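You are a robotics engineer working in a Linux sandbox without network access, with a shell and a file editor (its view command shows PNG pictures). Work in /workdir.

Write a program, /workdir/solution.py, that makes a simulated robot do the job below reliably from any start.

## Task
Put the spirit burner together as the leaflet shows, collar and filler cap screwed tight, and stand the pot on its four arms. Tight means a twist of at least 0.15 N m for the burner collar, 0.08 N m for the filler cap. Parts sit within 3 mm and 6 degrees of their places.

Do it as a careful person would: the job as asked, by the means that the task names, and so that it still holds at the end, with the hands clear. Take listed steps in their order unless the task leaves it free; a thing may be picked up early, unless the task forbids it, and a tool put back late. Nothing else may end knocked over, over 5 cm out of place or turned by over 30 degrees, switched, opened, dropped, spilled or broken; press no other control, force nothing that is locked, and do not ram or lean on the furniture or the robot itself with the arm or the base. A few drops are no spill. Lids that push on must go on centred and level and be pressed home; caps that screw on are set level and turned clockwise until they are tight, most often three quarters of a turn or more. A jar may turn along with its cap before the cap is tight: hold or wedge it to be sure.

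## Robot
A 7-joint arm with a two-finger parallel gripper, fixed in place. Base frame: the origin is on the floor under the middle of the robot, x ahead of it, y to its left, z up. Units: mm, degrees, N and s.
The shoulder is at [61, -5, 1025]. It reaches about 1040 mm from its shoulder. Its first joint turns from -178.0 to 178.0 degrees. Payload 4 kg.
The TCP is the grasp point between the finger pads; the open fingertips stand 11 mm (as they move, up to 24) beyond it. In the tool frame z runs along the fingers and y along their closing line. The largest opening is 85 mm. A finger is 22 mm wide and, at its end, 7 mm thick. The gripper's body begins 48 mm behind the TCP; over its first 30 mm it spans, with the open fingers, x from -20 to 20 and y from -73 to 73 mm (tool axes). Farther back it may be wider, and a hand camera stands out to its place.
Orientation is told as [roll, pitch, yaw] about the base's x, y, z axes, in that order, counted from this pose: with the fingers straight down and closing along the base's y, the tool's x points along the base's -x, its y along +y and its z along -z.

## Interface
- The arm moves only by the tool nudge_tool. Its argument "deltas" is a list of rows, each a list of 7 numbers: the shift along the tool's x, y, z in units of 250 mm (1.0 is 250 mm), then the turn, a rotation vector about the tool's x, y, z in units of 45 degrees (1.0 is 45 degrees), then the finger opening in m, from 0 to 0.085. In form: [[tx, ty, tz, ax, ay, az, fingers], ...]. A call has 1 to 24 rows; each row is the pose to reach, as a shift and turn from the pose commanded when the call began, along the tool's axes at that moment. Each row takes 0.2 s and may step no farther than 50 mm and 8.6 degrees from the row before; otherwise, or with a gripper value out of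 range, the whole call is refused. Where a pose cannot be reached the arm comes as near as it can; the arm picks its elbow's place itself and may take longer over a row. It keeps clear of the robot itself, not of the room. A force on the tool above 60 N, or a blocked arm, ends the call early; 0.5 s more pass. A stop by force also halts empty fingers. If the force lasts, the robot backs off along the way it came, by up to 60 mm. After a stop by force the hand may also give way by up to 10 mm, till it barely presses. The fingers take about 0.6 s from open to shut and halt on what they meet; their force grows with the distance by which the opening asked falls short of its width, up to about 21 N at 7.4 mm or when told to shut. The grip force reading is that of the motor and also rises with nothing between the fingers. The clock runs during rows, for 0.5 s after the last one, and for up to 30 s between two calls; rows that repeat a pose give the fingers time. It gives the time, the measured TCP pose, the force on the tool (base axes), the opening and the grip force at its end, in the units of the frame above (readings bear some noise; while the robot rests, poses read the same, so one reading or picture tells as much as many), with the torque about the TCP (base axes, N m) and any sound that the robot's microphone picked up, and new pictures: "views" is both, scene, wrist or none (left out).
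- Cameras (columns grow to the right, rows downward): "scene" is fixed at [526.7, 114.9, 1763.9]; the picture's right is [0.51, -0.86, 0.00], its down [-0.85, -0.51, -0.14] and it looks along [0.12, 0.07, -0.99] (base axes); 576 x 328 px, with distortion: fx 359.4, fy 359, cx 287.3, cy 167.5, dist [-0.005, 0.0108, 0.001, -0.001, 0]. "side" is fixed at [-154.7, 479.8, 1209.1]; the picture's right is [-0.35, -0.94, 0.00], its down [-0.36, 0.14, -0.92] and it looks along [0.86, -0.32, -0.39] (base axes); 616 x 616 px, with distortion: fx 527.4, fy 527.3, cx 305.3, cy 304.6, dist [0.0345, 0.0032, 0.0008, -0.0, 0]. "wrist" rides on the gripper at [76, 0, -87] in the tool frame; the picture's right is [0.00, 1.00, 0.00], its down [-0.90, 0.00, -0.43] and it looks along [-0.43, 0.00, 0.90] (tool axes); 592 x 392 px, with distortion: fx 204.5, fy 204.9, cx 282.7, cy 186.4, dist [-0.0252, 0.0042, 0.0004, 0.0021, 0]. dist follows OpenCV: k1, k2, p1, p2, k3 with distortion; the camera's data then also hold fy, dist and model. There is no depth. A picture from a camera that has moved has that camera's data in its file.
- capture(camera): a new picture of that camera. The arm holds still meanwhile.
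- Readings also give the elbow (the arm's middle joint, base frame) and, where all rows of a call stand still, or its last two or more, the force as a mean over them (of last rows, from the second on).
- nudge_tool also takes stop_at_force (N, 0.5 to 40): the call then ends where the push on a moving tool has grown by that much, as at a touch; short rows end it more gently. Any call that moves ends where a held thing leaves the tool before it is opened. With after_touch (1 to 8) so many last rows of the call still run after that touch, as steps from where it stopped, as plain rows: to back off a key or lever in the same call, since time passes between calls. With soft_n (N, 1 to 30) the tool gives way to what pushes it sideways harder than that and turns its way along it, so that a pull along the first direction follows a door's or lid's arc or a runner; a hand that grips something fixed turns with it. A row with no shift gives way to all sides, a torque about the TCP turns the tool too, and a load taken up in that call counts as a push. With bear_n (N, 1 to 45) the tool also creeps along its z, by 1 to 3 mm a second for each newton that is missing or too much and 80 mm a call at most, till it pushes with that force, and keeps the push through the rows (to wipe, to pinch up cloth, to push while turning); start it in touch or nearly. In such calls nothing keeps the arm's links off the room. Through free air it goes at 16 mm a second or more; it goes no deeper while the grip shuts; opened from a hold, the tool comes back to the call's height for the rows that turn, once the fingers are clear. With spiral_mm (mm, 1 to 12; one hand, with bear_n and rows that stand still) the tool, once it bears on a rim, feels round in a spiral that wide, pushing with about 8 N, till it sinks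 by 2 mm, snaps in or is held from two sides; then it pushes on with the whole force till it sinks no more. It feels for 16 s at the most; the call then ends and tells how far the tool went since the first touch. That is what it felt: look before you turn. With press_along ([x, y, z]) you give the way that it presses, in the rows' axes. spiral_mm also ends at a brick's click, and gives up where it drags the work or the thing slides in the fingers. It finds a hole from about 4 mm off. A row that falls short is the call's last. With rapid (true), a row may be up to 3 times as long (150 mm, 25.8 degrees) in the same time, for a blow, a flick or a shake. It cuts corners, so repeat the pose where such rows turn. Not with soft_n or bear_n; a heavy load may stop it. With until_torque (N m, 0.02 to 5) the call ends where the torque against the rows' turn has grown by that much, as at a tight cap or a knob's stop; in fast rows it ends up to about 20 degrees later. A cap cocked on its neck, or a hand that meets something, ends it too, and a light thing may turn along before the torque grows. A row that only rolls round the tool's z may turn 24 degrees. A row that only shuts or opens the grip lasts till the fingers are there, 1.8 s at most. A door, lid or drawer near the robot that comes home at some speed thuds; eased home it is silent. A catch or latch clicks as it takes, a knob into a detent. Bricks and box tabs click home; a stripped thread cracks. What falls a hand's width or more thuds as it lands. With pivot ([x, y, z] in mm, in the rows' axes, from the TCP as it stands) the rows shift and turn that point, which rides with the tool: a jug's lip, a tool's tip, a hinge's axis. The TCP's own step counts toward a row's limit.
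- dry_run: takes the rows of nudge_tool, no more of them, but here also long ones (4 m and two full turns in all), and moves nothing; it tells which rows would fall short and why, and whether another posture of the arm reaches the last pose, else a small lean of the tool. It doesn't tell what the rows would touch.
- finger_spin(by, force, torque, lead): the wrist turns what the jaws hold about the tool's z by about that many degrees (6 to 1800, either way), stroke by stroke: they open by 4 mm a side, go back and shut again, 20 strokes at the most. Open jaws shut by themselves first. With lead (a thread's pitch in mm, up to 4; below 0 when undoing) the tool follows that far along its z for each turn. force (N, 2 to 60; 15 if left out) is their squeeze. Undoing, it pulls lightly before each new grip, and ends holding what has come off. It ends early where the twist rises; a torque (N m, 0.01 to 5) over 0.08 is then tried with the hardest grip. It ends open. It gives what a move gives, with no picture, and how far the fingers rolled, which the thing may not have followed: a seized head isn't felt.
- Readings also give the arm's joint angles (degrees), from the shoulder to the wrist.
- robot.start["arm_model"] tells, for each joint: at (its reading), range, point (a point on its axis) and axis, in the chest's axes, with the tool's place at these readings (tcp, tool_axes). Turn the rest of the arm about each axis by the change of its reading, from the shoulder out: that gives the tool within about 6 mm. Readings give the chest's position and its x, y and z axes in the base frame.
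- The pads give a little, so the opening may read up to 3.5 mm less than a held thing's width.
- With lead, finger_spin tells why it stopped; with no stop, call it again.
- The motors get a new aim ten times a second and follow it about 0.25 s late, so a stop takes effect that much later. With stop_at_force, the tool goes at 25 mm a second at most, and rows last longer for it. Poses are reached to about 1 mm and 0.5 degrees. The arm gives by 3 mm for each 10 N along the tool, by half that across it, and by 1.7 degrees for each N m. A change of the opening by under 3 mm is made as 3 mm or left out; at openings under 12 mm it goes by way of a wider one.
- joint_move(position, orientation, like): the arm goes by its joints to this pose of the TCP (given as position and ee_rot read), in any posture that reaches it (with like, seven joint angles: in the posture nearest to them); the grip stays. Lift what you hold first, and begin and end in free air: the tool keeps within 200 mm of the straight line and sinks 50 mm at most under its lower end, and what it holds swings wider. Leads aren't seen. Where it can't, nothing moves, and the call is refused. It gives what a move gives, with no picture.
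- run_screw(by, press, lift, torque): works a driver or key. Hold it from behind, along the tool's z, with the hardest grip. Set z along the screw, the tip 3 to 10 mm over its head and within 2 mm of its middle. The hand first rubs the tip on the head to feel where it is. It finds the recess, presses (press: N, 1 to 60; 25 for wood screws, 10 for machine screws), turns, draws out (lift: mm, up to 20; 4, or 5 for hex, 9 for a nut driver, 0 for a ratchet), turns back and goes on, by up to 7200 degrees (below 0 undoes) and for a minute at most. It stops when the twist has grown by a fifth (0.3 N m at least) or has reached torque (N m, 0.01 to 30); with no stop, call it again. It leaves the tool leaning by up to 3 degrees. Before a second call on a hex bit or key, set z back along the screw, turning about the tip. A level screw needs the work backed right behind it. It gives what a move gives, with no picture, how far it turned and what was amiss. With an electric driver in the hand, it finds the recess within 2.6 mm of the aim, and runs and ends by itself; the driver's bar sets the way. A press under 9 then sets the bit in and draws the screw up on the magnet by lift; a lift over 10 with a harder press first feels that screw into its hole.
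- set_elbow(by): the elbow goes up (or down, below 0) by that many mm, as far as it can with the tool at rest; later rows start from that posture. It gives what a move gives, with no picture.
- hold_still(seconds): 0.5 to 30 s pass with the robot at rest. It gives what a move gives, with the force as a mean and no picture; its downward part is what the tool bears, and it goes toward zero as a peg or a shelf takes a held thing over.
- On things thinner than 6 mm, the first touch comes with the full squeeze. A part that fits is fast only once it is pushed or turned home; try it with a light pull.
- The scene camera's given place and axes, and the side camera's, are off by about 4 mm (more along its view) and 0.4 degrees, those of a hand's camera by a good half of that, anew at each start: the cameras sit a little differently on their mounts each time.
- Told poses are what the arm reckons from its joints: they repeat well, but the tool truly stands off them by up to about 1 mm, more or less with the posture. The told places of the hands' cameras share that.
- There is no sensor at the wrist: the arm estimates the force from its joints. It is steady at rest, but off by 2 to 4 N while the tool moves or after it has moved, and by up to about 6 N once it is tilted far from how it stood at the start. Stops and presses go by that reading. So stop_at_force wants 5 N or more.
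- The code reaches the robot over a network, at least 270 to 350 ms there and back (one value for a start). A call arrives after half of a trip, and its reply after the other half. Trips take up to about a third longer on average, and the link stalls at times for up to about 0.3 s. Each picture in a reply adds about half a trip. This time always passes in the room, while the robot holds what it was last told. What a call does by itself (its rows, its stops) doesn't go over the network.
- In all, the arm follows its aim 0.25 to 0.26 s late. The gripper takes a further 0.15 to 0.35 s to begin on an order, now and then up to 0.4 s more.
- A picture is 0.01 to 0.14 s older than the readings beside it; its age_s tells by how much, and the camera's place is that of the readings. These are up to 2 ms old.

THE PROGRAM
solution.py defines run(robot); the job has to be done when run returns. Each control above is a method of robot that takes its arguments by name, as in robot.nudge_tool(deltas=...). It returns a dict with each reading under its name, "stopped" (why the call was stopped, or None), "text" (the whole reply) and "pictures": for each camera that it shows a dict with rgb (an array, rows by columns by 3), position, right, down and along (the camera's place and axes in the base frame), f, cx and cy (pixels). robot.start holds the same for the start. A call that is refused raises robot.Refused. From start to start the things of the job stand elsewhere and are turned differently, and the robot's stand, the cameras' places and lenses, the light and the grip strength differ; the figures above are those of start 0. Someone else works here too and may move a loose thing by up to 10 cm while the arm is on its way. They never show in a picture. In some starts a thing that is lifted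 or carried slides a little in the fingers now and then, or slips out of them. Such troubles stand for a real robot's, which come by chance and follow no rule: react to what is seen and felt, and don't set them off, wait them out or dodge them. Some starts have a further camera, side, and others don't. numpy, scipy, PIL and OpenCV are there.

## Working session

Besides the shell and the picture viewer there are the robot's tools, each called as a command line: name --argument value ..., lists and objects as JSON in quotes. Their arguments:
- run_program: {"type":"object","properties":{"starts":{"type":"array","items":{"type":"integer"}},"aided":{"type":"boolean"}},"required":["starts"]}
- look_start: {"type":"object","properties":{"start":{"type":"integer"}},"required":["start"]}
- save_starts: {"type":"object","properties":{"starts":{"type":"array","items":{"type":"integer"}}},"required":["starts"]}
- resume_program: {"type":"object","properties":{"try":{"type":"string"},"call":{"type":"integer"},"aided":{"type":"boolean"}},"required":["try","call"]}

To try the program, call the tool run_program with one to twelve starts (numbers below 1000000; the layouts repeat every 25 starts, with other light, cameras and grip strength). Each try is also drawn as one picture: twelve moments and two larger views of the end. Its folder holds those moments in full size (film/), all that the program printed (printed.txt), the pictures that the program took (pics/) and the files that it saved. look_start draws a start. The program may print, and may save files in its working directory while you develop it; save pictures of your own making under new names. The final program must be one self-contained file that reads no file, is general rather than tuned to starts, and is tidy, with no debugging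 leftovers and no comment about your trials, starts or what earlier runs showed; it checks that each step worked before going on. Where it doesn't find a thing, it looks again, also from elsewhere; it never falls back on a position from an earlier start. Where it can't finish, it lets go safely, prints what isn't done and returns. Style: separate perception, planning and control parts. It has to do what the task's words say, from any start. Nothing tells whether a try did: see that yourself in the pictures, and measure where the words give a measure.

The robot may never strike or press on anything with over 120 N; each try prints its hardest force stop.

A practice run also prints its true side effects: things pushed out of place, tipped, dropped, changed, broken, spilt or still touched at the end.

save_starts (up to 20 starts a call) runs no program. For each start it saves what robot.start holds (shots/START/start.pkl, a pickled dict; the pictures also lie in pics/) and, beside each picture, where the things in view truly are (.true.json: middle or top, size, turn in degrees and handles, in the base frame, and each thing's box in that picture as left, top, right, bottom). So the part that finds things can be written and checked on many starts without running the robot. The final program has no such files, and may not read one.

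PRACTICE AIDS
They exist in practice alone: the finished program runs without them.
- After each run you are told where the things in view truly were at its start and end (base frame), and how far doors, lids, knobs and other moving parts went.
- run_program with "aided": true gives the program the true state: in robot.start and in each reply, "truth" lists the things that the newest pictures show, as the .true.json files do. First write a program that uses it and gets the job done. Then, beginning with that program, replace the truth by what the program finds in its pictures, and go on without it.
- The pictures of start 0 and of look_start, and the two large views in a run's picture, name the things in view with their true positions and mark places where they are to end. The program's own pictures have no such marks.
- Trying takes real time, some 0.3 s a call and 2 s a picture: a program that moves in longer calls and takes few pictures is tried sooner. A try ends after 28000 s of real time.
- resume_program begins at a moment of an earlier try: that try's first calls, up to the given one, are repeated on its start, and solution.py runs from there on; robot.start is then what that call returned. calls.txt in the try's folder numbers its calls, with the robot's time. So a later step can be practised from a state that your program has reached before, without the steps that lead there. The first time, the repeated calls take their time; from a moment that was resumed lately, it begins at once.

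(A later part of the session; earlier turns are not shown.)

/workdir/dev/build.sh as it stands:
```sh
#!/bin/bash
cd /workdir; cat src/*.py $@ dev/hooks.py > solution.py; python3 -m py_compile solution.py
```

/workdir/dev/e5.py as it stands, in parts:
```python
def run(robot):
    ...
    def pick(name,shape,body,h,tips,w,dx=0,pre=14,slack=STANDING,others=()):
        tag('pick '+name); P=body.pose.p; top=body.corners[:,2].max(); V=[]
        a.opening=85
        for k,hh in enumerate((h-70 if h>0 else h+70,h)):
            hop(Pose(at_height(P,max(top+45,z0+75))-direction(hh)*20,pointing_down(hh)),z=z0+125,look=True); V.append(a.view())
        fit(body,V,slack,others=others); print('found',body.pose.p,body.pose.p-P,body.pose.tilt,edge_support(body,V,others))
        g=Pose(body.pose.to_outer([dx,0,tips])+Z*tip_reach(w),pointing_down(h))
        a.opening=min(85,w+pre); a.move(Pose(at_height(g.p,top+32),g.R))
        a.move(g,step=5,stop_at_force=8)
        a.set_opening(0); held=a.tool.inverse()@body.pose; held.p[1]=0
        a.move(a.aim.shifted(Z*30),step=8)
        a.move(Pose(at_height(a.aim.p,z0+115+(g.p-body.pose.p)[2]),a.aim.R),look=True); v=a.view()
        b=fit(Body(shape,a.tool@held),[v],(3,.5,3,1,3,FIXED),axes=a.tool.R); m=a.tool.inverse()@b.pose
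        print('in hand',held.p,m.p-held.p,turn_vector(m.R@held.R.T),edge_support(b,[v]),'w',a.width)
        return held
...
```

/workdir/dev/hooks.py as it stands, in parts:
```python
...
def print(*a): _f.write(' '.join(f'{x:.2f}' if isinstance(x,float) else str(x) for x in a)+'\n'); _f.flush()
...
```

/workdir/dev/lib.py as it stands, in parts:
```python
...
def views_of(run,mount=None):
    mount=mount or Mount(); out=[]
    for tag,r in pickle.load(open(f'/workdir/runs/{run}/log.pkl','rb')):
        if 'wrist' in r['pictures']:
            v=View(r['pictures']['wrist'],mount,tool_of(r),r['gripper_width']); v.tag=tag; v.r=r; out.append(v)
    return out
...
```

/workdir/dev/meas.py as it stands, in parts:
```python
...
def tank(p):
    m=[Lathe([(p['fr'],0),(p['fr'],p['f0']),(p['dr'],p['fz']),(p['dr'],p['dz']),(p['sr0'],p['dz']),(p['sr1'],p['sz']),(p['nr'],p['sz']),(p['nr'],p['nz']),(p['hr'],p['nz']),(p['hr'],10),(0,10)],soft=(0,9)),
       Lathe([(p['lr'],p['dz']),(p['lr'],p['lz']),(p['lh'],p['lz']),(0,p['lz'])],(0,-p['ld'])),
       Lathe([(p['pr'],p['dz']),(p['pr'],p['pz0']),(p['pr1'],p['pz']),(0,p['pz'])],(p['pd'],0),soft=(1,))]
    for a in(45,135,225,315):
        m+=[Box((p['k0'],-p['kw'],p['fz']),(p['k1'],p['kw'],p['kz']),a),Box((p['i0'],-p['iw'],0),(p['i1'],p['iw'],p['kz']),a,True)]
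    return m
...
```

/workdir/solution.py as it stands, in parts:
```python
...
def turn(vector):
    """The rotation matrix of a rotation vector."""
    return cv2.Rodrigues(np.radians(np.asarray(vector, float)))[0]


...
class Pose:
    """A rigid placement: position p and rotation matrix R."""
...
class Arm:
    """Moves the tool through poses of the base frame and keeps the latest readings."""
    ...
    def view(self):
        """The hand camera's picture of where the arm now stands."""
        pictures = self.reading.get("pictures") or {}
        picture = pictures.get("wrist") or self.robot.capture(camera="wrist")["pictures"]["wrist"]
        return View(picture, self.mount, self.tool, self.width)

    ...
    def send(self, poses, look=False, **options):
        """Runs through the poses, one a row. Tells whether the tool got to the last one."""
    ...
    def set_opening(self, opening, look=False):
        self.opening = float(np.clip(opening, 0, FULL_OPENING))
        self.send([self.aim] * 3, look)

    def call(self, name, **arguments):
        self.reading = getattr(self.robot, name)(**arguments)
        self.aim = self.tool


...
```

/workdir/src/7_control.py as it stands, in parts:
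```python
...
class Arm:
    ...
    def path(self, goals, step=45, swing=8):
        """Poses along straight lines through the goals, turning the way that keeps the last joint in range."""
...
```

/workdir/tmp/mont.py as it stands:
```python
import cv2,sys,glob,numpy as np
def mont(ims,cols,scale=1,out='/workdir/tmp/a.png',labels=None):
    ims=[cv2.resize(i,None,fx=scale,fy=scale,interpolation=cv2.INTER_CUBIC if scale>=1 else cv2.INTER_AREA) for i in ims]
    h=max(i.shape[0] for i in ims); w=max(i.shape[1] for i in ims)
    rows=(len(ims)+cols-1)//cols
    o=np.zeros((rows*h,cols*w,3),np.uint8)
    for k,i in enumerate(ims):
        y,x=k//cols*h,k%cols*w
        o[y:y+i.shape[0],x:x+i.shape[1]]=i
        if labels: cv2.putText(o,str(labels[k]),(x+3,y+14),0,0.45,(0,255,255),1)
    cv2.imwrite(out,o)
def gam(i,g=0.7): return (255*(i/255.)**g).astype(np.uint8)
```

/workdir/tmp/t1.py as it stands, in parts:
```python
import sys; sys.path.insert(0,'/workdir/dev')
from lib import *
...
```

```bash
cd /workdir; sed 's/nudge //; s/stop_at_force/saf/; s/, /,/g' runs/011_start2/log.txt | cut -c1-260 | sed -n 1,100p
```

```text
  #0 0s start 0  [486.6,-242.1,1022.0] [0.0,0.0,0.0] F [0.0,0.0,0.0] [0.0,0.0,0.0] w 85.00 0.20 [-8,28,36,78,-16,79,-136]  pic0
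== cal
  #1 6s 24  [531.4,115.6,1009.7] [0.2,0.0,178.5] F [-1.5,-0.8,-0.4] [0.11,-0.38,0.1] w 85.00 0.10 [9,26,-8,80,4,74,-18]  
  #2 8s 8  [543.4,207.9,1006.8] [0.2,-0.1,-135.0] F [-0.11,0.32,-0.94] [-0.2,-0.27,0.12] w 85.00 0.00 [13,33,-18,70,10,78,14]  pic1
  #3 10s 6  [543.0,208.2,822.3] [-0.1,0.1,-135.0] F [-0.9,0.4,-0.3] [-0.26,-0.13,0.12] w 85.00 0.00 [14,44,-16,87,14,51,11]  pic2
  #4 14s 13  [543.2,208.2,822.4] [-0.2,-0.2,134.9] F [-1.3,-1.5,0.4] [0.14,-0.23,-0.09] w 85.00 0.10 [28,43,8,88,-7,50,-63]  pic3
  #5 20s 24  [542.8,207.8,822.1] [0.1,-0.1,-45.0] F [-1.6,-1.4,0.1] [0.08,-0.2,0.0] w 85.00 0.10 [1,50,-40,86,36,57,84]  pic4
tank [543.11 207.67 736.58] -47.59 [ 76.17   1.52 -83.72]
== pick wick
  #6 26s 24  [377.7,255.8,836.6] [0.1,0.1,154.9] F [-1.1,0.7,0.4] [-0.18,-0.29,0.04] w 85.00 0.00 [39,30,0,111,0,39,-64]  pic5
  #7 29s 12  [381.5,233.3,836.1] [0.1,-0.1,-134.8] F [-1.2,-0.1,-0.1] [-0.02,-0.19,0.31] w 85.00 0.00 [23,30,-17,112,14,39,-4]  pic6
found [396.07 247.79 741.58] [ 0.07  0.79 -0.  ] 0.00 0.59
  #8 31s 2  [395.6,247.6,823.4] [-0.1,0.2,-134.9] F [-0.6,-0.6,-0.3] [-0.07,-0.32,0.02] w 26.10 0.00 [24,34,-17,110,14,39,-5]  
  #9 34s 7 {'saf': 8} [395.5,247.5,796.3] [-0.1,0.1,-134.9] F [-0.2,-0.7,0.4] [0.04,-0.11,0.12] w 26.10 0.10 [26,37,-15,111,16,34,-6]  
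  #10 35s 3  [395.7,247.6,796.6] [-0.1,0.2,-134.9] F [-0.2,-0.63,0.5] [0.05,-0.12,0.11] w 12.10 20.50 [26,37,-15,111,16,34,-6]  
  #11 37s 5  [396.5,248.0,827.3] [0.1,-0.2,-135.0] F [-1.4,-0.3,-0.7] [-0.16,-0.3,0.22] w 12.10 20.60 [25,33,-16,109,14,40,-5]  
  #12 39s 3  [396.3,247.5,906.9] [0.0,-0.2,-135.0] F [-0.2,-0.1,0.1] [0.1,-0.01,0.11] w 12.10 20.80 [22,26,-19,104,10,53,-1]  pic7
in hand [ 0.2   0.   55.02] [-0.24  0.16  0.02] [-0.42  1.58  0.  ] 0.54 w 12.10
== put wick
  #13 41s 8  [543.2,207.6,851.1] [0.1,-0.2,-134.9] F [-1.6,1.3,-0.5] [-0.36,-0.32,0.17] w 12.10 21.30 [13,42,-17,85,14,55,11]  pic8
tank moved [-0.06  0.26 -0.  ] 0.11 0.66
  #14 43s 2  [542.6,208.2,841.7] [0.1,-0.2,-135.0] F [-1.4,0.4,-0.4] [-0.07,-0.37,0.23] w 12.10 20.60 [13,43,-17,86,14,54,10]  
  #15 48s 24 {'saf': 7} [542.7,207.7,813.4] [-0.1,0.2,-135.0] F [-1.7,0.0,0.9] [-0.04,-0.41,0.15] w 12.10 21.10 [13,45,-16,88,15,50,10]  
  #16 51s 9 {'saf': 7} [542.8,207.7,809.2] [-0.1,0.2,-135.0] F [-0.9,0.3,0.8] [-0.13,-0.12,0.04] w 12.10 20.90 [13,45,-16,88,15,49,10] STOP stopped in row 8: the force on the tool changed by as much as was asked; the commanded pose now lies on the row's line,a
  #17 52s 3  [542.9,207.7,809.2] [-0.1,0.2,-135.0] F [-0.82,0.27,0.51] [-0.13,-0.13,0.05] w 12.10 21.20 [13,45,-16,88,15,49,10]  
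down at [-0.04  0.12 17.6 ] [-0.82  0.27  0.51]
  #18 54s 3  [542.9,207.7,809.2] [-0.1,0.2,-135.0] F [-0.8,0.35,0.39] [-0.16,-0.17,0.0] w 21.80 0.10 [13,45,-16,88,15,49,10]  
  #19 56s 6  [543.3,208.0,853.9] [-0.1,0.2,-135.0] F [-1.6,0.8,-1.4] [-0.19,-0.28,0.04] w 21.80 0.00 [13,42,-17,85,14,55,11]  
== see wick
  #20 58s 2  [542.8,208.1,849.2] [-0.1,0.2,-134.9] F [-1.0,0.7,-0.4] [-0.15,-0.24,0.19] w 85.00 0.00 [13,42,-17,86,14,54,11]  pic9
  #21 60s 3  [578.2,243.6,849.3] [0.2,-15.0,-135.3] F [0.7,1.3,0.8] [-0.29,-0.05,0.22] w 85.00 0.10 [26,57,-4,53,8,85,14]  pic10
lies at [ 0.58 -0.01 15.39] 1.28 0.71
  #22 61s 3  [578.4,243.8,869.2] [0.1,-0.1,-134.9] F [-1.2,-0.4,1.2] [0.08,-0.15,0.07] w 85.00 0.00 [20,45,-9,73,8,63,15]  
== pick seal
  #23 65s 13  [287.9,345.8,811.7] [-0.1,0.0,155.0] F [-1.8,0.5,-1.3] [-0.06,-0.55,0.11] w 85.00 0.10 [61,33,7,111,-7,36,-75]  pic11
  #24 69s 14  [292.1,323.1,812.0] [-0.2,0.0,-135.0] F [-1.2,0.3,-1.5] [-0.14,-0.31,0.07] w 85.00 0.00 [47,32,-10,114,9,34,-18]  pic12
found [306.64 337.28 736.58] [ 0.64  0.28 -0.  ] 0.00 0.83
  #25 70s 2  [305.5,335.1,775.5] [-0.1,-0.9,-135.0] F [-1.4,-0.6,-1.7] [0.01,-0.4,0.05] w 49.90 0.20 [47,39,-9,111,10,32,-18] STOP stopped in row 2: the force on the tool passed its limit at 60 N (the readings are from after the stop); the commanded pose is no
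  #26 72s 4 {'saf': 8} [305.9,335.1,774.1] [-0.4,-0.3,-135.0] F [1.1,-1.3,2.5] [0.07,0.14,0.07] w 34.30 0.00 [47,39,-9,112,10,31,-17] STOP stopped in row 3: the force on the tool changed by as much as was asked; the commanded pose now lies on the row's line,as
  #27 74s 3  [305.6,335.3,774.3] [0.1,-0.2,-135.0] F [0.48,-0.16,0.37] [-0.14,-0.03,0.0] w 0.00 16.70 [48,39,-8,112,10,31,-18]   stops so far: 1,the hardest at 60 N
  #28 75s 5  [305.1,335.1,804.3] [0.0,-0.2,-135.0] F [-0.8,0.0,-2.1] [-0.14,-0.23,0.12] w 0.00 17.10 [47,35,-9,111,9,35,-17]   stops so far: 1,the hardest at 60 N
  #29 77s 3  [305.5,335.6,876.6] [0.0,-0.2,-135.0] F [-2.4,-2.0,-1.0] [0.27,-0.59,0.08] w 0.00 16.70 [46,27,-11,106,7,47,-15]  pic13 stops so far: 1,the hardest at 60 N
in hand [ 2.27  0.   37.71] [ 0.22 -0.07  0.33] [-0.   -0.12 -0.  ] 0.17 w 0.00
== put seal
  #30 80s 9  [540.9,206.4,851.8] [0.0,-0.3,-135.0] F [-0.1,-0.2,0.0] [-0.06,-0.12,-0.11] w 0.00 17.30 [18,41,-9,86,8,54,16]  pic14 stops so far: 1,the hardest at 60 N
tank moved [-0.02  0.21 -0.  ] -0.03 0.68
  #31 82s 3  [541.0,206.2,842.1] [-0.1,0.2,-135.0] F [-1.0,-1.4,-0.3] [0.06,-0.13,0.18] w 0.00 16.90 [17,41,-9,87,8,52,16]   stops so far: 1,the hardest at 60 N
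  #32 86s 23 {'saf': 7} [541.8,206.9,824.6] [-0.1,0.2,-134.9] F [-0.8,0.5,2.1] [-0.13,-0.06,0.23] w 0.00 16.80 [18,43,-9,88,8,50,16] STOP stopped in row 19: the force on the tool changed by as much as was asked; the commanded pose now lies on the row's line,as
  #33 88s 3  [541.8,206.9,824.6] [-0.1,0.2,-135.0] F [-0.8,0.54,1.63] [-0.13,-0.07,0.22] w 0.00 17.00 [18,43,-9,88,8,50,16]   stops so far: 1,the hardest at 60 N
down at [-0.08  0.65 50.32] [-0.8   0.54  1.63]
  #34 89s 3  [541.7,206.9,824.6] [-0.1,0.2,-134.9] F [-0.91,0.45,1.64] [-0.05,-0.16,0.14] w 30.80 0.10 [18,43,-9,88,8,50,16]   stops so far: 1,the hardest at 60 N
  #35 91s 6  [540.9,207.0,870.0] [-0.1,0.2,-135.0] F [-0.8,0.5,-0.4] [0.06,-0.26,-0.15] w 30.80 0.10 [17,39,-10,85,7,56,16]   stops so far: 1,the hardest at 60 N
== see seal
  #36 93s 2  [542.4,208.1,836.3] [-0.1,-0.1,-134.9] F [0.5,-0.9,-1.6] [0.02,-0.06,0.28] w 85.00 0.10 [18,42,-9,86,8,52,16]  pic15 stops so far: 1,the hardest at 60 N
  #37 95s 3  [578.0,243.1,835.8] [0.1,-15.1,-135.0] F [-1.4,1.7,-1.0] [-0.42,-0.38,0.12] w 85.00 0.00 [26,58,-2,54,7,83,15]  pic16 stops so far: 1,the hardest at 60 N
lies at [-0.3  -1.76 45.83] 1.41 0.48
  #38 96s 3  [577.8,243.1,856.6] [0.2,-0.1,-134.9] F [-0.6,-0.9,-1.2] [0.2,-0.12,0.04] w 85.00 0.10 [22,46,-5,74,5,60,17]   stops so far: 1,the hardest at 60 N
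== pick collar
  #39 100s 13  [296.1,270.0,811.0] [0.0,0.2,154.9] F [-0.3,-0.9,-1.5] [0.05,-0.08,0.22] w 85.00 0.10 [56,29,10,122,-9,30,-64]  pic17 stops so far: 1,the hardest at 60 N
  #40 104s 14  [300.5,246.6,811.4] [0.1,0.0,-135.0] F [-1.0,-1.5,0.9] [0.32,-0.24,0.08] w 85.00 0.10 [41,28,-6,124,6,28,-6]  pic18 stops so far: 1,the hardest at 60 N
found [314.82 260.81 736.58] [-0.18 -0.19 -0.  ] 0.00 0.65
  #41 106s 2  [314.6,261.1,786.5] [0.1,0.0,-135.0] F [-1.8,1.1,0.4] [-0.26,-0.42,0.03] w 46.00 0.00 [42,33,-5,121,6,26,-7]   stops so far: 1,the hardest at 60 N
  #42 108s 6 {'saf': 8} [315.1,261.3,764.6] [0.1,0.0,-135.0] F [-0.1,0.9,0.3] [-0.2,-0.05,0.36] w 46.00 0.00 [42,36,-4,122,7,22,-7]   stops so far: 1,the hardest at 60 N
  #43 110s 3  [315.0,261.0,764.5] [0.1,0.0,-135.0] F [-0.05,0.79,0.35] [-0.19,-0.06,0.36] w 32.00 20.90 [42,36,-4,122,7,22,-7]   stops so far: 1,the hardest at 60 N
  #44 111s 5  [315.0,260.9,794.9] [0.1,0.0,-135.0] F [-0.5,-0.1,-0.5] [-0.03,-0.16,-0.12] w 32.00 20.60 [42,32,-5,121,6,28,-7]   stops so far: 1,the hardest at 60 N
  #45 113s 3  [314.7,260.8,879.9] [0.1,0.0,-135.0] F [-1.4,-1.4,0.9] [0.05,-0.41,-0.06] w 32.00 21.10 [40,21,-8,116,4,43,-5]  pic19 stops so far: 1,the hardest at 60 N
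in hand [-0.26  0.   27.92] [ 2.04 -0.09 -3.83] [ 0.22 -1.1  -0.  ] 0.63 w 32.00
== put collar
  #46 116s 13  [542.8,208.2,841.2] [0.1,-0.2,-60.1] F [-1.8,-2.0,-1.4] [0.12,-0.39,0.16] w 32.00 21.30 [10,43,-22,86,19,54,82]  pic20 stops so far: 1,the hardest at 60 N
tank moved [ 0.06 -0.6  -0.  ] -0.13 0.64
  #47 118s 2  [543.0,207.4,830.9] [-0.1,0.3,-60.1] F [-1.7,0.6,-0.5] [-0.19,-0.4,0.05] w 32.00 20.70 [10,44,-22,86,19,53,82]   stops so far: 1,the hardest at 60 N
  #48 124s 24 {'saf': 7} [542.6,207.9,806.8] [-0.1,0.2,-60.1] F [-1.7,0.6,2.1] [-0.18,-0.27,0.16] w 32.00 21.10 [11,46,-21,87,20,50,81] STOP stopped in row 24: the force on the tool changed by as much as was asked; the commanded pose now lies on the row's line
  #49 125s 3  [542.6,207.9,806.8] [-0.1,0.2,-60.1] F [-1.66,0.74,1.93] [-0.17,-0.28,0.16] w 32.00 20.70 [11,46,-21,87,20,50,81]   stops so far: 1,the hardest at 60 N
down at [-0.44 -0.21 42.3 ] [-1.66  0.74  1.93]
  #50 127s 3  [542.6,207.9,806.8] [-0.1,0.3,-60.1] F [-1.69,0.81,1.92] [-0.17,-0.29,0.16] w 32.00 20.50 [11,46,-21,87,20,50,81]  pic21 stops so far: 1,the hardest at 60 N
  #51 129s 7 {'bear_n': 8} [542.7,207.9,806.7] [-0.1,0.3,-90.0] F [-3.12,-2.34,8.74] [0.0,0.04,0.25] w 32.00 20.70 [15,45,-14,88,12,49,57]   stops so far: 1,the hardest at 60 N
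   stroke 0 0 [-0.47 -0.17 42.2 ] 0.25
  #52 131s 3  [542.7,207.9,806.7] [-0.1,0.3,-90.0] F [-1.23,-1.16,1.21] [0.02,-0.03,0.23] w 42.50 0.00 [15,45,-14,88,13,49,57]   stops so far: 1,the hardest at 60 N
  #53 133s 6  [542.3,207.8,847.5] [-0.1,0.3,-90.0] F [-0.1,-0.5,-2.1] [-0.03,0.05,0.07] w 42.50 0.00 [14,42,-15,86,12,54,58]   stops so far: 1,the hardest at 60 N
== see collar
  #54 135s 2  [543.8,207.2,841.9] [-0.1,0.2,-90.0] F [-0.5,-1.0,-0.6] [-0.05,-0.32,0.25] w 85.00 0.10 [14,42,-15,86,12,53,58]  pic22 stops so far: 1,the hardest at 60 N
  #55 137s 3  [543.7,258.0,842.1] [0.0,-14.9,-90.2] F [-0.2,-0.4,0.2] [-0.15,-0.15,0.08] w 85.00 0.10 [31,50,-8,71,19,70,45]  pic23 stops so far: 1,the hardest at 60 N
lies at [-1.34  0.83 44.14] 0.31 0.60
  #56 138s 3  [543.3,257.3,861.8] [0.3,-0.1,-90.1] F [-2.1,0.6,0.3] [-0.21,-0.28,0.06] w 85.00 0.00 [20,43,-14,80,12,58,53]   stops so far: 1,the hardest at 60 N
== pick crown
  #57 143s 19  [463.7,338.4,810.9] [0.1,0.3,155.1] F [-1.5,-0.1,0.6] [-0.05,-0.19,0.04] w 85.00 0.10 [48,44,14,88,-12,49,-55]  pic24 stops so far: 1,the hardest at 60 N
  #58 147s 14  [468.2,315.6,811.6] [0.2,0.0,-134.9] F [-0.5,0.9,-1.0] [-0.17,-0.07,0.16] w 85.00 0.00 [36,43,-2,90,3,47,5]  pic25 stops so far: 1,the hardest at 60 N
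found [482.81 329.25 736.58] [ 0.81 -0.75 -0.  ] 0.00 0.58
  #59 149s 2  [482.7,329.1,781.5] [-0.3,0.0,-134.9] F [-1.7,-0.7,-0.2] [-0.12,-0.38,0.05] w 41.30 0.10 [36,48,-3,86,2,46,6]   stops so far: 1,the hardest at 60 N
  #60 151s 5 {'saf': 8} [482.9,329.4,762.4] [-0.3,0.0,-134.9] F [-1.6,0.4,0.2] [-0.27,-0.38,0.11] w 41.30 0.00 [36,49,-3,87,2,44,6]   stops so far: 1,the hardest at 60 N
  #61 152s 3  [483.0,329.3,762.6] [0.1,0.1,-134.9] F [-2.14,0.39,0.38] [-0.17,-0.35,0.25] w 26.90 20.60 [36,49,-2,87,3,44,5]   stops so far: 1,the hardest at 60 N
  #62 154s 5  [482.9,329.2,792.6] [0.1,0.1,-134.9] F [-0.4,0.4,-0.6] [-0.26,-0.09,0.0] w 26.90 20.40 [36,46,-3,86,3,47,5]   stops so far: 1,the hardest at 60 N
  #63 156s 3  [482.9,329.8,878.3] [0.1,0.1,-134.9] F [0.1,-0.2,-0.4] [-0.02,0.03,0.09] w 26.90 21.40 [36,39,-3,82,2,59,5]  pic26 stops so far: 1,the hardest at 60 N
in hand [-0.22  0.   26.01] [ 0.12  0.05 -1.69] [ 0.12 -4.1   0.01] 0.51 w 26.90
== put crown
  #64 158s 7  [542.8,207.4,840.2] [0.1,-0.2,-135.0] F [-1.2,-2.2,2.1] [0.23,-0.28,0.05] w 26.90 20.90 [21,41,-3,86,3,53,20]  pic27 stops so far: 1,the hardest at 60 N
tank moved [-0.61  0.32 -0.  ] -0.05 0.70
  #65 160s 3  [543.0,207.6,829.7] [0.0,-0.2,-135.0] F [-0.7,-1.2,-0.5] [0.19,-0.29,0.1] w 26.90 21.00 [21,42,-3,87,3,51,20]   stops so far: 1,the hardest at 60 N
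  #66 163s 18 {'saf': 7} [542.6,208.2,822.9] [0.0,-0.2,-135.0] F [-1.3,0.8,0.6] [-0.16,-0.28,0.24] w 26.90 21.10 [21,43,-3,87,3,50,19] STOP stopped in row 10: the force on the tool changed by as much as was asked; the commanded pose now lies on the row's line,
  #67 164s 3  [542.7,208.3,822.9] [0.1,-0.2,-135.0] F [-1.24,0.71,0.46] [-0.15,-0.29,0.24] w 26.90 20.40 [21,43,-3,87,3,50,19]   stops so far: 1,the hardest at 60 N
```

```bash
cd /workdir; cat > dev/lg.sh <<'E'
#!/bin/bash
# usage: lg.sh run 'sed range'  (compact call log)
sed -n "${2:-1,\$}p" /workdir/runs/$1/log.txt | sed -E 's/nudge //; s/stop_at_force/saf/; s/, /,/g; s/stops so far.*//; s/STOP stopped in row ([0-9]+): the force on the tool changed.*/STOP\1/; s/\[-?[0-9]+(,-?[0-9]+){5},(-?[0-9]+)\]/j\2/' | cut -c1-${3:-220}
E
chmod +x dev/lg.sh; grep -m1 "STOP" runs/011_start15/log.txt | cut -c150-; grep -v "^  #" runs/011_start15/log.txt; dev/lg.sh 011_start15 '/put collar/,/see collar/' | grep "#" | sed -n 3,32p
```

```text
1, 14, 58, 3] STOP stopped in row 9: the force on the tool changed by as much as was asked; the commanded pose now lies on the row's line, as far along as the tool got 
== cal
tank [559.31 318.02 736.54] 133.10 [ 76.1    0.74 -87.06]
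== pick wick
found [395.72 318.44 741.54] [-0.28  0.44 -0.  ] 0.00 0.70
in hand [ 0.09  0.   55.26] [-1.53  0.24  0.79] [-0.48  0.64 -0.  ] 0.62 w 12.00
== put wick
tank moved [-0.17 -0.21 -0.  ] -0.00 0.76
down at [ 0.16  0.1  17.6 ] [-0.21  2.03  0.21]
== see wick
lies at [-0.   -0.38 14.78] 0.85 0.78
== pick seal
found [439.83 209.55 736.54] [-0.17  0.55 -0.  ] 0.00 0.89
in hand [ 0.07  0.   24.86] [-0.32 -0.14 -1.09] [ 0.01 -2.3   0.01] 0.69 w 20.80
== put seal
tank moved [ 0.1   0.07 -0.  ] 0.04 0.75
down at [ 0.4  -0.55 48.1 ] [-1.2   1.2   3.49]
== see seal
lies at [ 0.1  -0.72 49.57] 0.54 0.88
== pick collar
found [320.19 332.   736.54] [ 0.19 -0.   -0.  ] 0.00 0.68
in hand [-0.65  0.   28.06] [ 1.33  0.09 -3.71] [-0.26 -1.34  0.  ] 0.67 w 32.00
== put collar
tank moved [-0.03 -0.06  0.  ] -0.04 0.76
down at [ 0.21 -0.13 42.4 ] [0.16 0.83 0.9 ]
   stroke 0 0 [ 0.15 -0.26 42.2 ] 0.20
   stroke 0 1 [-0.13 -0.45 42.  ] 0.19
   stroke 0 2 [-0.22 -0.47 41.9 ] 0.17
   stroke 0 3 [-0.13 -0.41 41.7 ] 0.13
   stroke 0 4 [-0.17 -0.31 41.6 ] 0.17
   stroke 0 5 [-0.19 -0.13 41.5 ] 0.02
   stroke 1 0 [ 0.   -0.12 38.1 ] 0.04
   stroke 1 1 [ 0.05 -0.05 37.9 ] 0.08
   stroke 1 2 [ 0.06 -0.14 37.8 ] 0.13
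   stroke 1 3 [ 0.18 -0.08 37.6 ] 0.12
   stroke 1 4 [ 0.28 -0.2  37.4 ] 0.09
   stroke 1 5 [ 0.28 -0.32 37.3 ] 0.06
   stroke 2 0 [-0.03 -0.37 32.9 ] 0.17
   stroke 2 1 [ 0.15 -0.2  32.8 ] 0.19
   stroke 2 2 [ 0.27 -0.2  32.8 ] 0.18
   stroke 2 3 [ 0.26 -0.43 32.8 ] 0.16
   stroke 2 4 [-0.04 -0.61 32.6 ] 0.24
== see collar
lies at [-0.22 -0.58 38.84] 0.85 0.53
== pick crown
found [443.46 370.63 736.54] [ 0.46  0.63 -0.  ] 0.00 0.63
in hand [ 0.11  0.   25.96] [-0.85 -0.14  0.39] [ 0.01 -1.27  0.  ] 0.37 w 0.00
== put crown
tank moved [ 0.47  0.33 -0.  ] -0.47 0.78
down at [-0.3  -0.63 62.4 ] [-1.13  0.77  0.87]
after spiral [-0.19 -2.94 62.4 ] [-1.81 -1.11  8.32]
== see crown
lies at [-0.92 -5.87 62.42] 0.91 0.26
== pick cap
found [438.79 285.   736.54] [0.79 0.   0.  ] 0.00 0.78
in hand [ 0.33  0.   29.26] [-0.63 -0.1   0.1 ] [-0.05  2.23  0.  ] 0.71 w 20.30
== put cap
tank moved [-0.4  -0.65  0.  ] 0.03 0.81
down at [  0.19 -44.27  37.2 ] [0.21 1.49 0.21]
   stroke 0 0 [  0.09 -44.47  37.  ] 0.12
   stroke 0 1 [ -0.2  -44.55  36.91] 0.10
   stroke 0 2 [ -0.53 -44.47  36.71] 0.09
   stroke 1 0 [ -0.27 -43.93  32.4 ] 0.02
   stroke 1 1 [ -0.3  -44.05  32.  ] 0.03
   stroke 1 2 [ -0.26 -44.17  31.81] 0.05
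   stroke 2 0 [  0.28 -45.66  29.41] 0.03
   stroke 2 1 [ -0.77 -45.55  29.11] 0.06
   stroke 2 2 [ -1.49 -45.21  28.81] -0.01
   stroke 3 0 [  0.18 -45.98  27.71] 0.04
   stroke 3 1 [ -0.83 -45.9   27.51] 0.11
   stroke 3 2 [ -2.11 -45.38  27.5 ] 0.08
   stroke 4 0 [ -0.15 -45.6   27.6 ] -0.02
   stroke 4 1 [ -1.23 -45.64  27.4 ] 0.02
   stroke 4 2 [ -2.33 -45.18  27.4 ] 0.13
   stroke 5 0 [ -0.44 -45.66  27.4 ] 0.17
== see cap
lies at [ -0.2  -45.44  34.86] 1.63 0.61
== pick guard
found [439.86 457.06 736.54] [-0.14  0.06 -0.  ] 0.00 0.69
in hand [ 0.01  0.   43.16] [ 0.32 -0.02 -2.08] [-0.08  0.1  -0.  ] 0.79 w 58.00
== put guard
tank moved [ 0.87 -0.55 -0.  ] 0.10 0.84
down at [-0.35 -0.47 32.1 ] [-0.12  1.12  1.74]
== see guard
lies at [-0.48 -0.75 33.08] 0.26 0.81
== pick snuffer
found [547.32 500.68 736.54] [ 0.32 -0.32 -0.  ] 0.00 0.72
in hand [ 0.34  0.   31.56] [ 1.89 -0.05 -3.59] [ 0.24 -0.61 -0.  ] 0.72 w 20.80
== put snuffer
tank moved [ 0.51 -0.54 -0.  ] -0.10 0.87
down at [44.16  0.09 31.5 ] [-2.58  0.11  7.  ]
== see snuffer
lies at [46.39  0.8  30.18] 0.97 0.81
real 1940
  #47 124s 24 {'saf': 7} [558.9,318.6,807.0] [-0.1,0.1,-59.8] F [0.1,0.8,1.0] [-0.06,0.11,0.11] w 32.00 32.10 j70 STOP24
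  #48 125s 3  [558.9,318.6,807.0] [-0.1,0.1,-59.8] F [0.16,0.83,0.9] [-0.07,0.12,0.12] w 32.00 31.60 j70  
  #49 126s 3  [558.9,318.6,807.0] [-0.1,0.1,-59.8] F [0.18,0.81,0.88] [-0.06,0.12,0.11] w 32.00 31.90 j70  pic21
  #50 129s 7 {'bear_n': 8} [559.3,318.7,806.8] [0.0,0.1,-90.0] F [-2.47,-0.05,7.22] [-0.25,-0.04,0.2] w 32.00 32.20 j44  
  #51 131s 7 {'bear_n': 8} [559.9,318.5,806.6] [0.0,0.2,-119.7] F [-1.58,0.03,7.0] [-0.19,-0.09,0.19] w 32.00 31.70 j19  
  #52 133s 7 {'bear_n': 8} [560.1,318.2,806.5] [0.0,0.4,-150.0] F [-0.64,0.33,8.93] [-0.29,0.1,0.17] w 32.00 32.00 j-7  
  #53 136s 7 {'bear_n': 8} [560.0,318.0,806.3] [0.0,0.5,-179.7] F [-0.1,-0.26,7.19] [-0.22,0.11,0.13] w 32.00 31.50 j-32  
  #54 138s 7 {'bear_n': 8} [559.9,317.7,806.2] [0.0,0.5,150.1] F [-2.31,-1.72,7.25] [-0.26,0.04,0.17] w 32.00 31.30 j-57  
  #55 140s 7 {'bear_n': 8} [559.7,317.5,806.1] [0.2,0.6,120.1] F [-1.37,-2.72,8.23] [0.07,0.08,0.02] w 32.00 31.90 j-83  
  #56 142s 3  [559.7,317.5,806.1] [0.2,0.5,120.1] F [-0.33,-0.51,2.47] [0.09,0.02,0.01] w 39.30 0.10 j-83  
  #57 146s 12  [559.2,318.1,803.0] [0.2,0.3,-59.5] F [0.9,1.1,1.5] [-0.09,0.16,-0.01] w 39.30 0.10 j64  
  #58 148s 3  [559.1,318.3,802.9] [0.1,0.3,-59.7] F [1.01,1.37,1.71] [-0.11,0.14,0.01] w 32.00 31.60 j64  
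  #59 150s 7 {'bear_n': 8} [559.2,318.4,802.7] [0.2,0.3,-89.9] F [-0.57,-1.67,7.61] [-0.04,0.11,0.04] w 32.00 32.10 j38  
  #60 152s 7 {'bear_n': 8} [559.4,318.3,802.5] [0.1,0.4,-120.1] F [-0.97,-1.97,9.04] [-0.04,0.07,0.08] w 32.00 31.90 j12  
  #61 155s 7 {'bear_n': 8} [559.6,318.2,802.4] [0.1,0.5,-149.9] F [-2.11,-2.5,7.46] [-0.06,-0.06,0.13] w 32.00 32.00 j-13  
  #62 157s 7 {'bear_n': 8} [559.6,318.0,802.2] [0.0,0.4,180.0] F [-0.28,-0.8,7.9] [-0.17,0.02,0.12] w 32.00 31.80 j-39  
  #63 159s 7 {'bear_n': 8} [559.6,317.9,802.0] [0.0,0.3,150.1] F [-0.16,-1.14,7.23] [0.03,0.13,0.09] w 32.00 31.90 j-64  
  #64 162s 7 {'bear_n': 8} [559.5,317.8,801.9] [0.0,0.3,119.9] F [-0.68,-0.65,7.45] [-0.29,0.11,0.06] w 32.00 32.20 j-89  
  #65 164s 3  [559.5,317.8,801.9] [0.1,0.3,119.9] F [0.02,0.92,0.06] [-0.21,-0.01,0.03] w 39.30 0.00 j-89  
  #66 167s 12  [559.2,318.2,796.8] [-0.2,0.4,-59.7] F [-1.1,0.3,0.9] [-0.04,-0.21,0.06] w 39.30 0.10 j61  
  #67 169s 3  [559.4,318.5,797.7] [-0.3,0.3,-60.0] F [-0.85,-0.09,2.54] [0.03,-0.1,0.05] w 32.00 31.40 j61  
  #68 171s 7 {'bear_n': 8} [559.5,318.5,797.5] [0.0,0.4,-89.7] F [0.69,-0.27,7.53] [-0.18,0.21,0.17] w 32.00 31.60 j34  
  #69 174s 7 {'bear_n': 8} [559.5,318.5,797.4] [0.0,0.3,-119.7] F [-0.03,-0.73,8.69] [-0.11,0.15,0.19] w 32.00 32.20 j8  
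  #70 176s 7 {'bear_n': 8} [559.6,318.4,797.4] [0.0,0.3,-149.6] F [-0.15,-0.3,8.97] [-0.25,0.13,0.18] w 32.00 31.90 j-18  
  #71 178s 7 {'bear_n': 8} [559.9,318.3,797.4] [0.0,0.2,-179.9] F [-0.03,-0.8,8.07] [-0.01,0.08,0.16] w 32.00 31.60 j-43  
  #72 180s 7 {'bear_n': 8} [560.2,317.9,797.2] [0.0,0.1,150.3] F [-0.4,-0.04,7.99] [-0.16,0.14,0.24] w 32.00 32.60 j-68  
  #73 182s 3  [560.2,317.9,797.3] [0.0,0.1,150.3] F [-0.49,1.03,1.85] [-0.09,-0.03,0.15] w 42.10 0.10 j-68  
  #74 184s 6  [558.8,318.8,838.3] [0.0,0.1,150.3] F [-0.2,0.6,-0.7] [-0.12,-0.03,0.01] w 42.10 0.00 j-67  
```

```bash
cd /workdir; tail -1 runs/011_start2/log.txt; head -5 runs/011_start15/calls.txt; ls -la --time-style=full-iso runs/011_start15/pics | awk '{print $7,$9}' | grep png | head -50 | cut -c1-8,19- | tr '\n' ' '; cat > tmp/t2.py <<'E'
import sys; sys.path.insert(0,'/workdir/dev')
from lib import *
L=views_of('011_start15')
ims=[]
for i,v in enumerate(L):
    if i in (7,8,10,13,14,16,19,20,21,23,26,31,32,34,37,38,40,43,44,46):
        im=gam(np.ascontiguousarray(v.rgb[100:290,190:380,::-1]),.75); im=cv2.resize(im,None,fx=1.6,fy=1.6,interpolation=cv2.INTER_CUBIC); cv2.putText(im,f'{i} {v.tag}',(3,14),0,.5,(0,255,255),1); ims.append(im)
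mont(ims,5)
E
python3 tmp/t2.py
```

```text
real 914
1 4.7 s nudge_tool
2 7.0 s nudge_tool
3 10.6 s nudge_tool
4 16.4 s nudge_tool
5 22.6 s nudge_tool
00:00:00 000_scene.png 00:00:00 000_side.png 00:00:00 000_wrist.png 00:00:00 001_wrist.png 00:00:00 002_wrist.png 00:00:00 004_wrist.png 00:00:00 005_wrist.png 00:00:00 007_wrist.png 00:00:00 009_wrist.png 00:00:00 016_wrist.png 00:00:00 017_wrist.png 00:00:00 027_wrist.png 00:00:00 028_wrist.png 00:00:00 031_wrist.png 00:00:00 033_wrist.png 00:00:00 040_wrist.png 00:00:00 041_wrist.png 00:00:00 049_wrist.png 00:00:00 051_wrist.png 00:00:00 053_wrist.png 00:00:00 055_wrist.png 00:00:00 062_wrist.png 00:00:00 063_wrist.png 00:00:00 069_wrist.png 00:00:00 101_wrist.png 00:00:00 102_wrist.png 00:00:00 105_wrist.png 00:00:00 106_wrist.png 00:00:00 112_wrist.png 00:00:00 113_wrist.png 00:00:00 118_wrist.png 00:00:00 122_wrist.png 00:00:00 123_wrist.png 00:00:00 125_wrist.png 00:00:00 127_wrist.png 00:00:00 132_wrist.png 00:00:00 134_wrist.png 00:00:00 176_wrist.png 00:00:00 177_wrist.png 00:00:00 179_wrist.png 00:00:00 180_wrist.png 00:00:00 186_wrist.png 00:00:00 187_wrist.png 00:00:00 195_wrist.png 00:00:00 196_wrist.png 00:00:00 198_wrist.png 00:00:00 199_wrist.png 00:00:00 205_wrist.png 00:00:00 206_wrist.png 00:00:00 213_wrist.png 
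```

View /workdir/tmp/a.png

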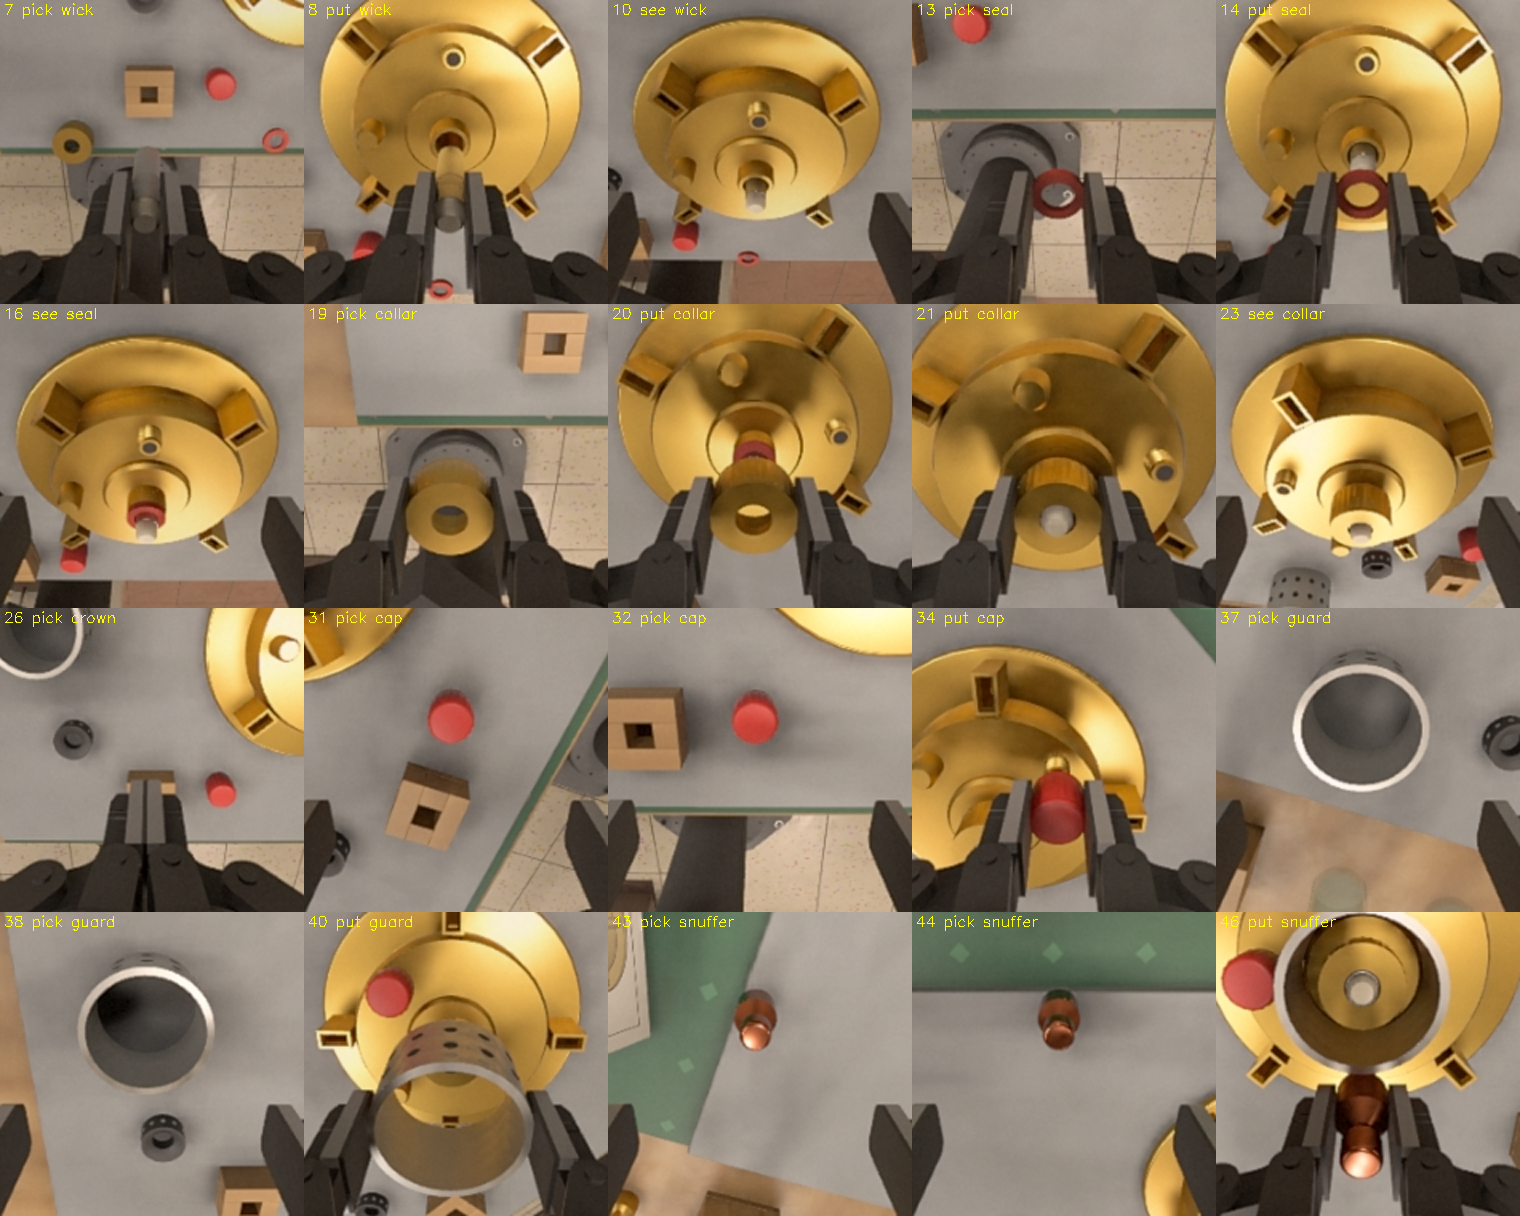

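```bash
cd /workdir
cat > dev/e6.py <<'E'
def run(robot):
    a=Arm(robot); a.opening=0
    def tr():
        a.view(); print('   truth',[(n[:6],TRUTH[n]['centre'],TRUTH[n]['yaw']) for n in('burner collar','spirit tank') if n in TRUTH])
    tr()
    for by in (360,720,90):
        a.call('finger_spin',by=by,lead=2,torque=0.25); tr()
    a.call('finger_spin',by=90,lead=2,torque=0.4); tr()
    a.set_opening(0)
    for i in range(4):
        a.send([Pose(a.aim.p,turn(Z*-2*j)@a.aim.R) for j in (1,2,3,4,5,5,5)]); tr()
E
dev/build.sh dev/e6.py
```

```text
(no output)
```

resume_program --try "011_start15" --call 49 --aided true

```text
start 15: the program ran to its end; ended at 251 s after 17 calls; force stops 0; side effects: sp collar is still touched; picture: runs/012_start15/film.png
truly, at the start (base frame, mm): spirit tank middle [559.0, 317.0, 761.0], turned 133.0 degrees; wick tube middle [396.0, 318.0, 767.0], turned -45.0 degrees; fibre seal middle [440.0, 209.0, 739.0], turned 123.0 degrees; flame crown middle [443.0, 370.0, 743.0], turned -45.0 degrees; wind guard middle [440.0, 457.0, 756.0], turned 109.0 degrees; copper snuffer middle [547.0, 501.0, 757.0], turned -87.0 degrees; pot arm middle [593.0, 158.0, 779.0], turned -135.0 degrees; pot arm middle [620.0, 131.0, 779.0], turned -135.0 degrees; pot arm middle [647.0, 104.0, 779.0], turned -135.0 degrees; pot arm middle [674.0, 77.0, 779.0], turned -135.0 degrees; one cup pot middle [770.0, 221.0, 778.0], turned -57.0 degrees; burner collar middle [320.0, 332.0, 746.0], turned -134.0 degrees; filler cap middle [438.0, 284.0, 747.0], turned -35.0 degrees; wick block middle [396.0, 318.0, 747.0], turned -45.0 degrees; arm rack middle [619.0, 103.0, 749.0], turned -45.0 degrees; grey work board middle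 [559.0, 290.0, 731.0], turned -45.0 degrees
truly, at the end (base frame, mm): spirit tank middle [560.0, 317.0, 761.0], turned 111.0 degrees; wick tube middle [559.0, 317.0, 776.0], turned -57.0 degrees; fibre seal middle [559.0, 318.0, 787.0], turned 101.0 degrees; flame crown middle [443.0, 370.0, 743.0], turned -45.0 degrees; wind guard middle [440.0, 457.0, 756.0], turned 109.0 degrees; copper snuffer middle [547.0, 501.0, 757.0], turned -87.0 degrees; pot arm middle [594.0, 158.0, 779.0], turned -135.0 degrees; pot arm middle [620.0, 131.0, 779.0], turned -135.0 degrees; pot arm middle [647.0, 104.0, 779.0], turned -135.0 degrees; pot arm middle [674.0, 77.0, 779.0], turned -135.0 degrees; one cup pot middle [770.0, 221.0, 778.0], turned -57.0 degrees; burner collar middle [560.0, 317.0, 784.0], turned -93.0 degrees; filler cap middle [438.0, 284.0, 747.0], turned -35.0 degrees; grey work board middle [559.0, 290.0, 731.0], turned -45.0 degrees; wick block middle [396.0, 318.0, 747.0], turned -45.0 degrees; arm rack middle [619.0, 103.0, 749.0], turned -45.0 degrees
```

```bash
cd /workdir; dev/lg.sh 012_start15 '1,$' 420 | grep -v capture
```

```text
  #0 126s start 0  [558.8,318.6,807.1] [-0.1,0.1,-59.8] F [0.18,0.81,0.88] [-0.06,0.12,0.11] w 32.00 32.20 j70  pic0
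   truth [('burner',[559.0,318.0,788.0],-59.0),('spirit',[559.0,318.0,761.0],133.0)]
  #1 150s finge 0 {'by': 360,'lead': 2,'torque': 0.25} [559.4,318.1,805.5] [0.2,0.2,119.7] F [-0.55,0.8,0.19] [-0.15,-0.01,0.14] w 48.10 0.00 j-83   fingers rolled: 360.0 strokes: 3
   truth [('burner',[559.0,318.0,787.0],-60.0),('spirit',[559.0,318.0,761.0],133.0)]
  #3 210s finge 0 {'by': 720,'lead': 2,'torque': 0.25} [559.8,317.7,803.0] [1.0,0.0,119.8] F [-1.07,0.6,1.29] [-0.04,-0.2,0.11] w 48.10 0.00 j-83   fingers rolled: 720.0 strokes: 6
   truth [('burner',[559.0,317.0,784.0],-59.0),('spirit',[559.0,317.0,761.0],133.0)]
  #5 224s finge 0 {'by': 90,'lead': 2,'torque': 0.25} [559.3,317.6,803.3] [0.5,0.5,97.8] F [-0.79,1.13,0.93] [-0.07,-0.12,0.01] w 48.10 0.00 j-102 STOP the twist at the wrist rose to the torque asked for  fingers rolled: 21.0 strokes: 2 stopped: the twist at the wrist rose to the torque asked for
   truth [('burner',[559.0,317.0,784.0],-64.0),('spirit',[559.0,317.0,761.0],133.0)]
  #7 237s finge 0 {'by': 90,'lead': 2,'torque': 0.4} [559.0,316.7,803.3] [0.3,0.3,90.3] F [-0.76,1.34,1.43] [-0.15,-0.17,-0.04] w 46.00 0.10 j-108 STOP the twist at the wrist rose to the torque asked for  fingers rolled: 1.0 strokes: 2 stopped: the twist at the wrist rose to the torque asked for
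   truth [('burner',[560.0,317.0,784.0],-72.0),('spirit',[560.0,317.0,761.0],127.0)]
  #9 239s 3  [559.3,316.7,803.5] [0.2,0.3,90.3] F [-0.62,1.41,1.82] [-0.24,-0.17,-0.03] w 30.40 31.80 j-108  
  #10 242s 7  [558.9,317.0,803.4] [0.1,0.2,81.2] F [-1.11,0.48,1.76] [0.03,-0.3,0.27] w 30.70 31.80 j-116  
   truth [('burner',[559.0,318.0,784.0],-79.0),('spirit',[559.0,318.0,761.0],124.0)]
  #12 245s 7  [558.9,317.0,803.3] [0.3,0.3,71.0] F [-1.23,2.24,0.43] [-0.24,-0.05,0.36] w 30.70 32.10 j-124  
   truth [('burner',[559.0,317.0,784.0],-88.0),('spirit',[559.0,317.0,761.0],116.0)]
  #14 247s 7  [559.2,317.2,803.1] [0.2,0.2,61.3] F [-0.53,1.72,1.0] [-0.15,-0.16,0.48] w 31.70 31.80 j-133  
   truth [('burner',[560.0,317.0,784.0],-93.0),('spirit',[560.0,317.0,761.0],111.0)]
  #16 250s 7  [558.5,316.5,803.0] [0.2,0.1,51.0] F [-1.3,0.47,1.03] [-0.09,0.01,0.33] w 32.00 31.90 j-142  
   truth [('burner',[560.0,317.0,784.0],-93.0),('spirit',[560.0,317.0,761.0],111.0)]
real 901
```

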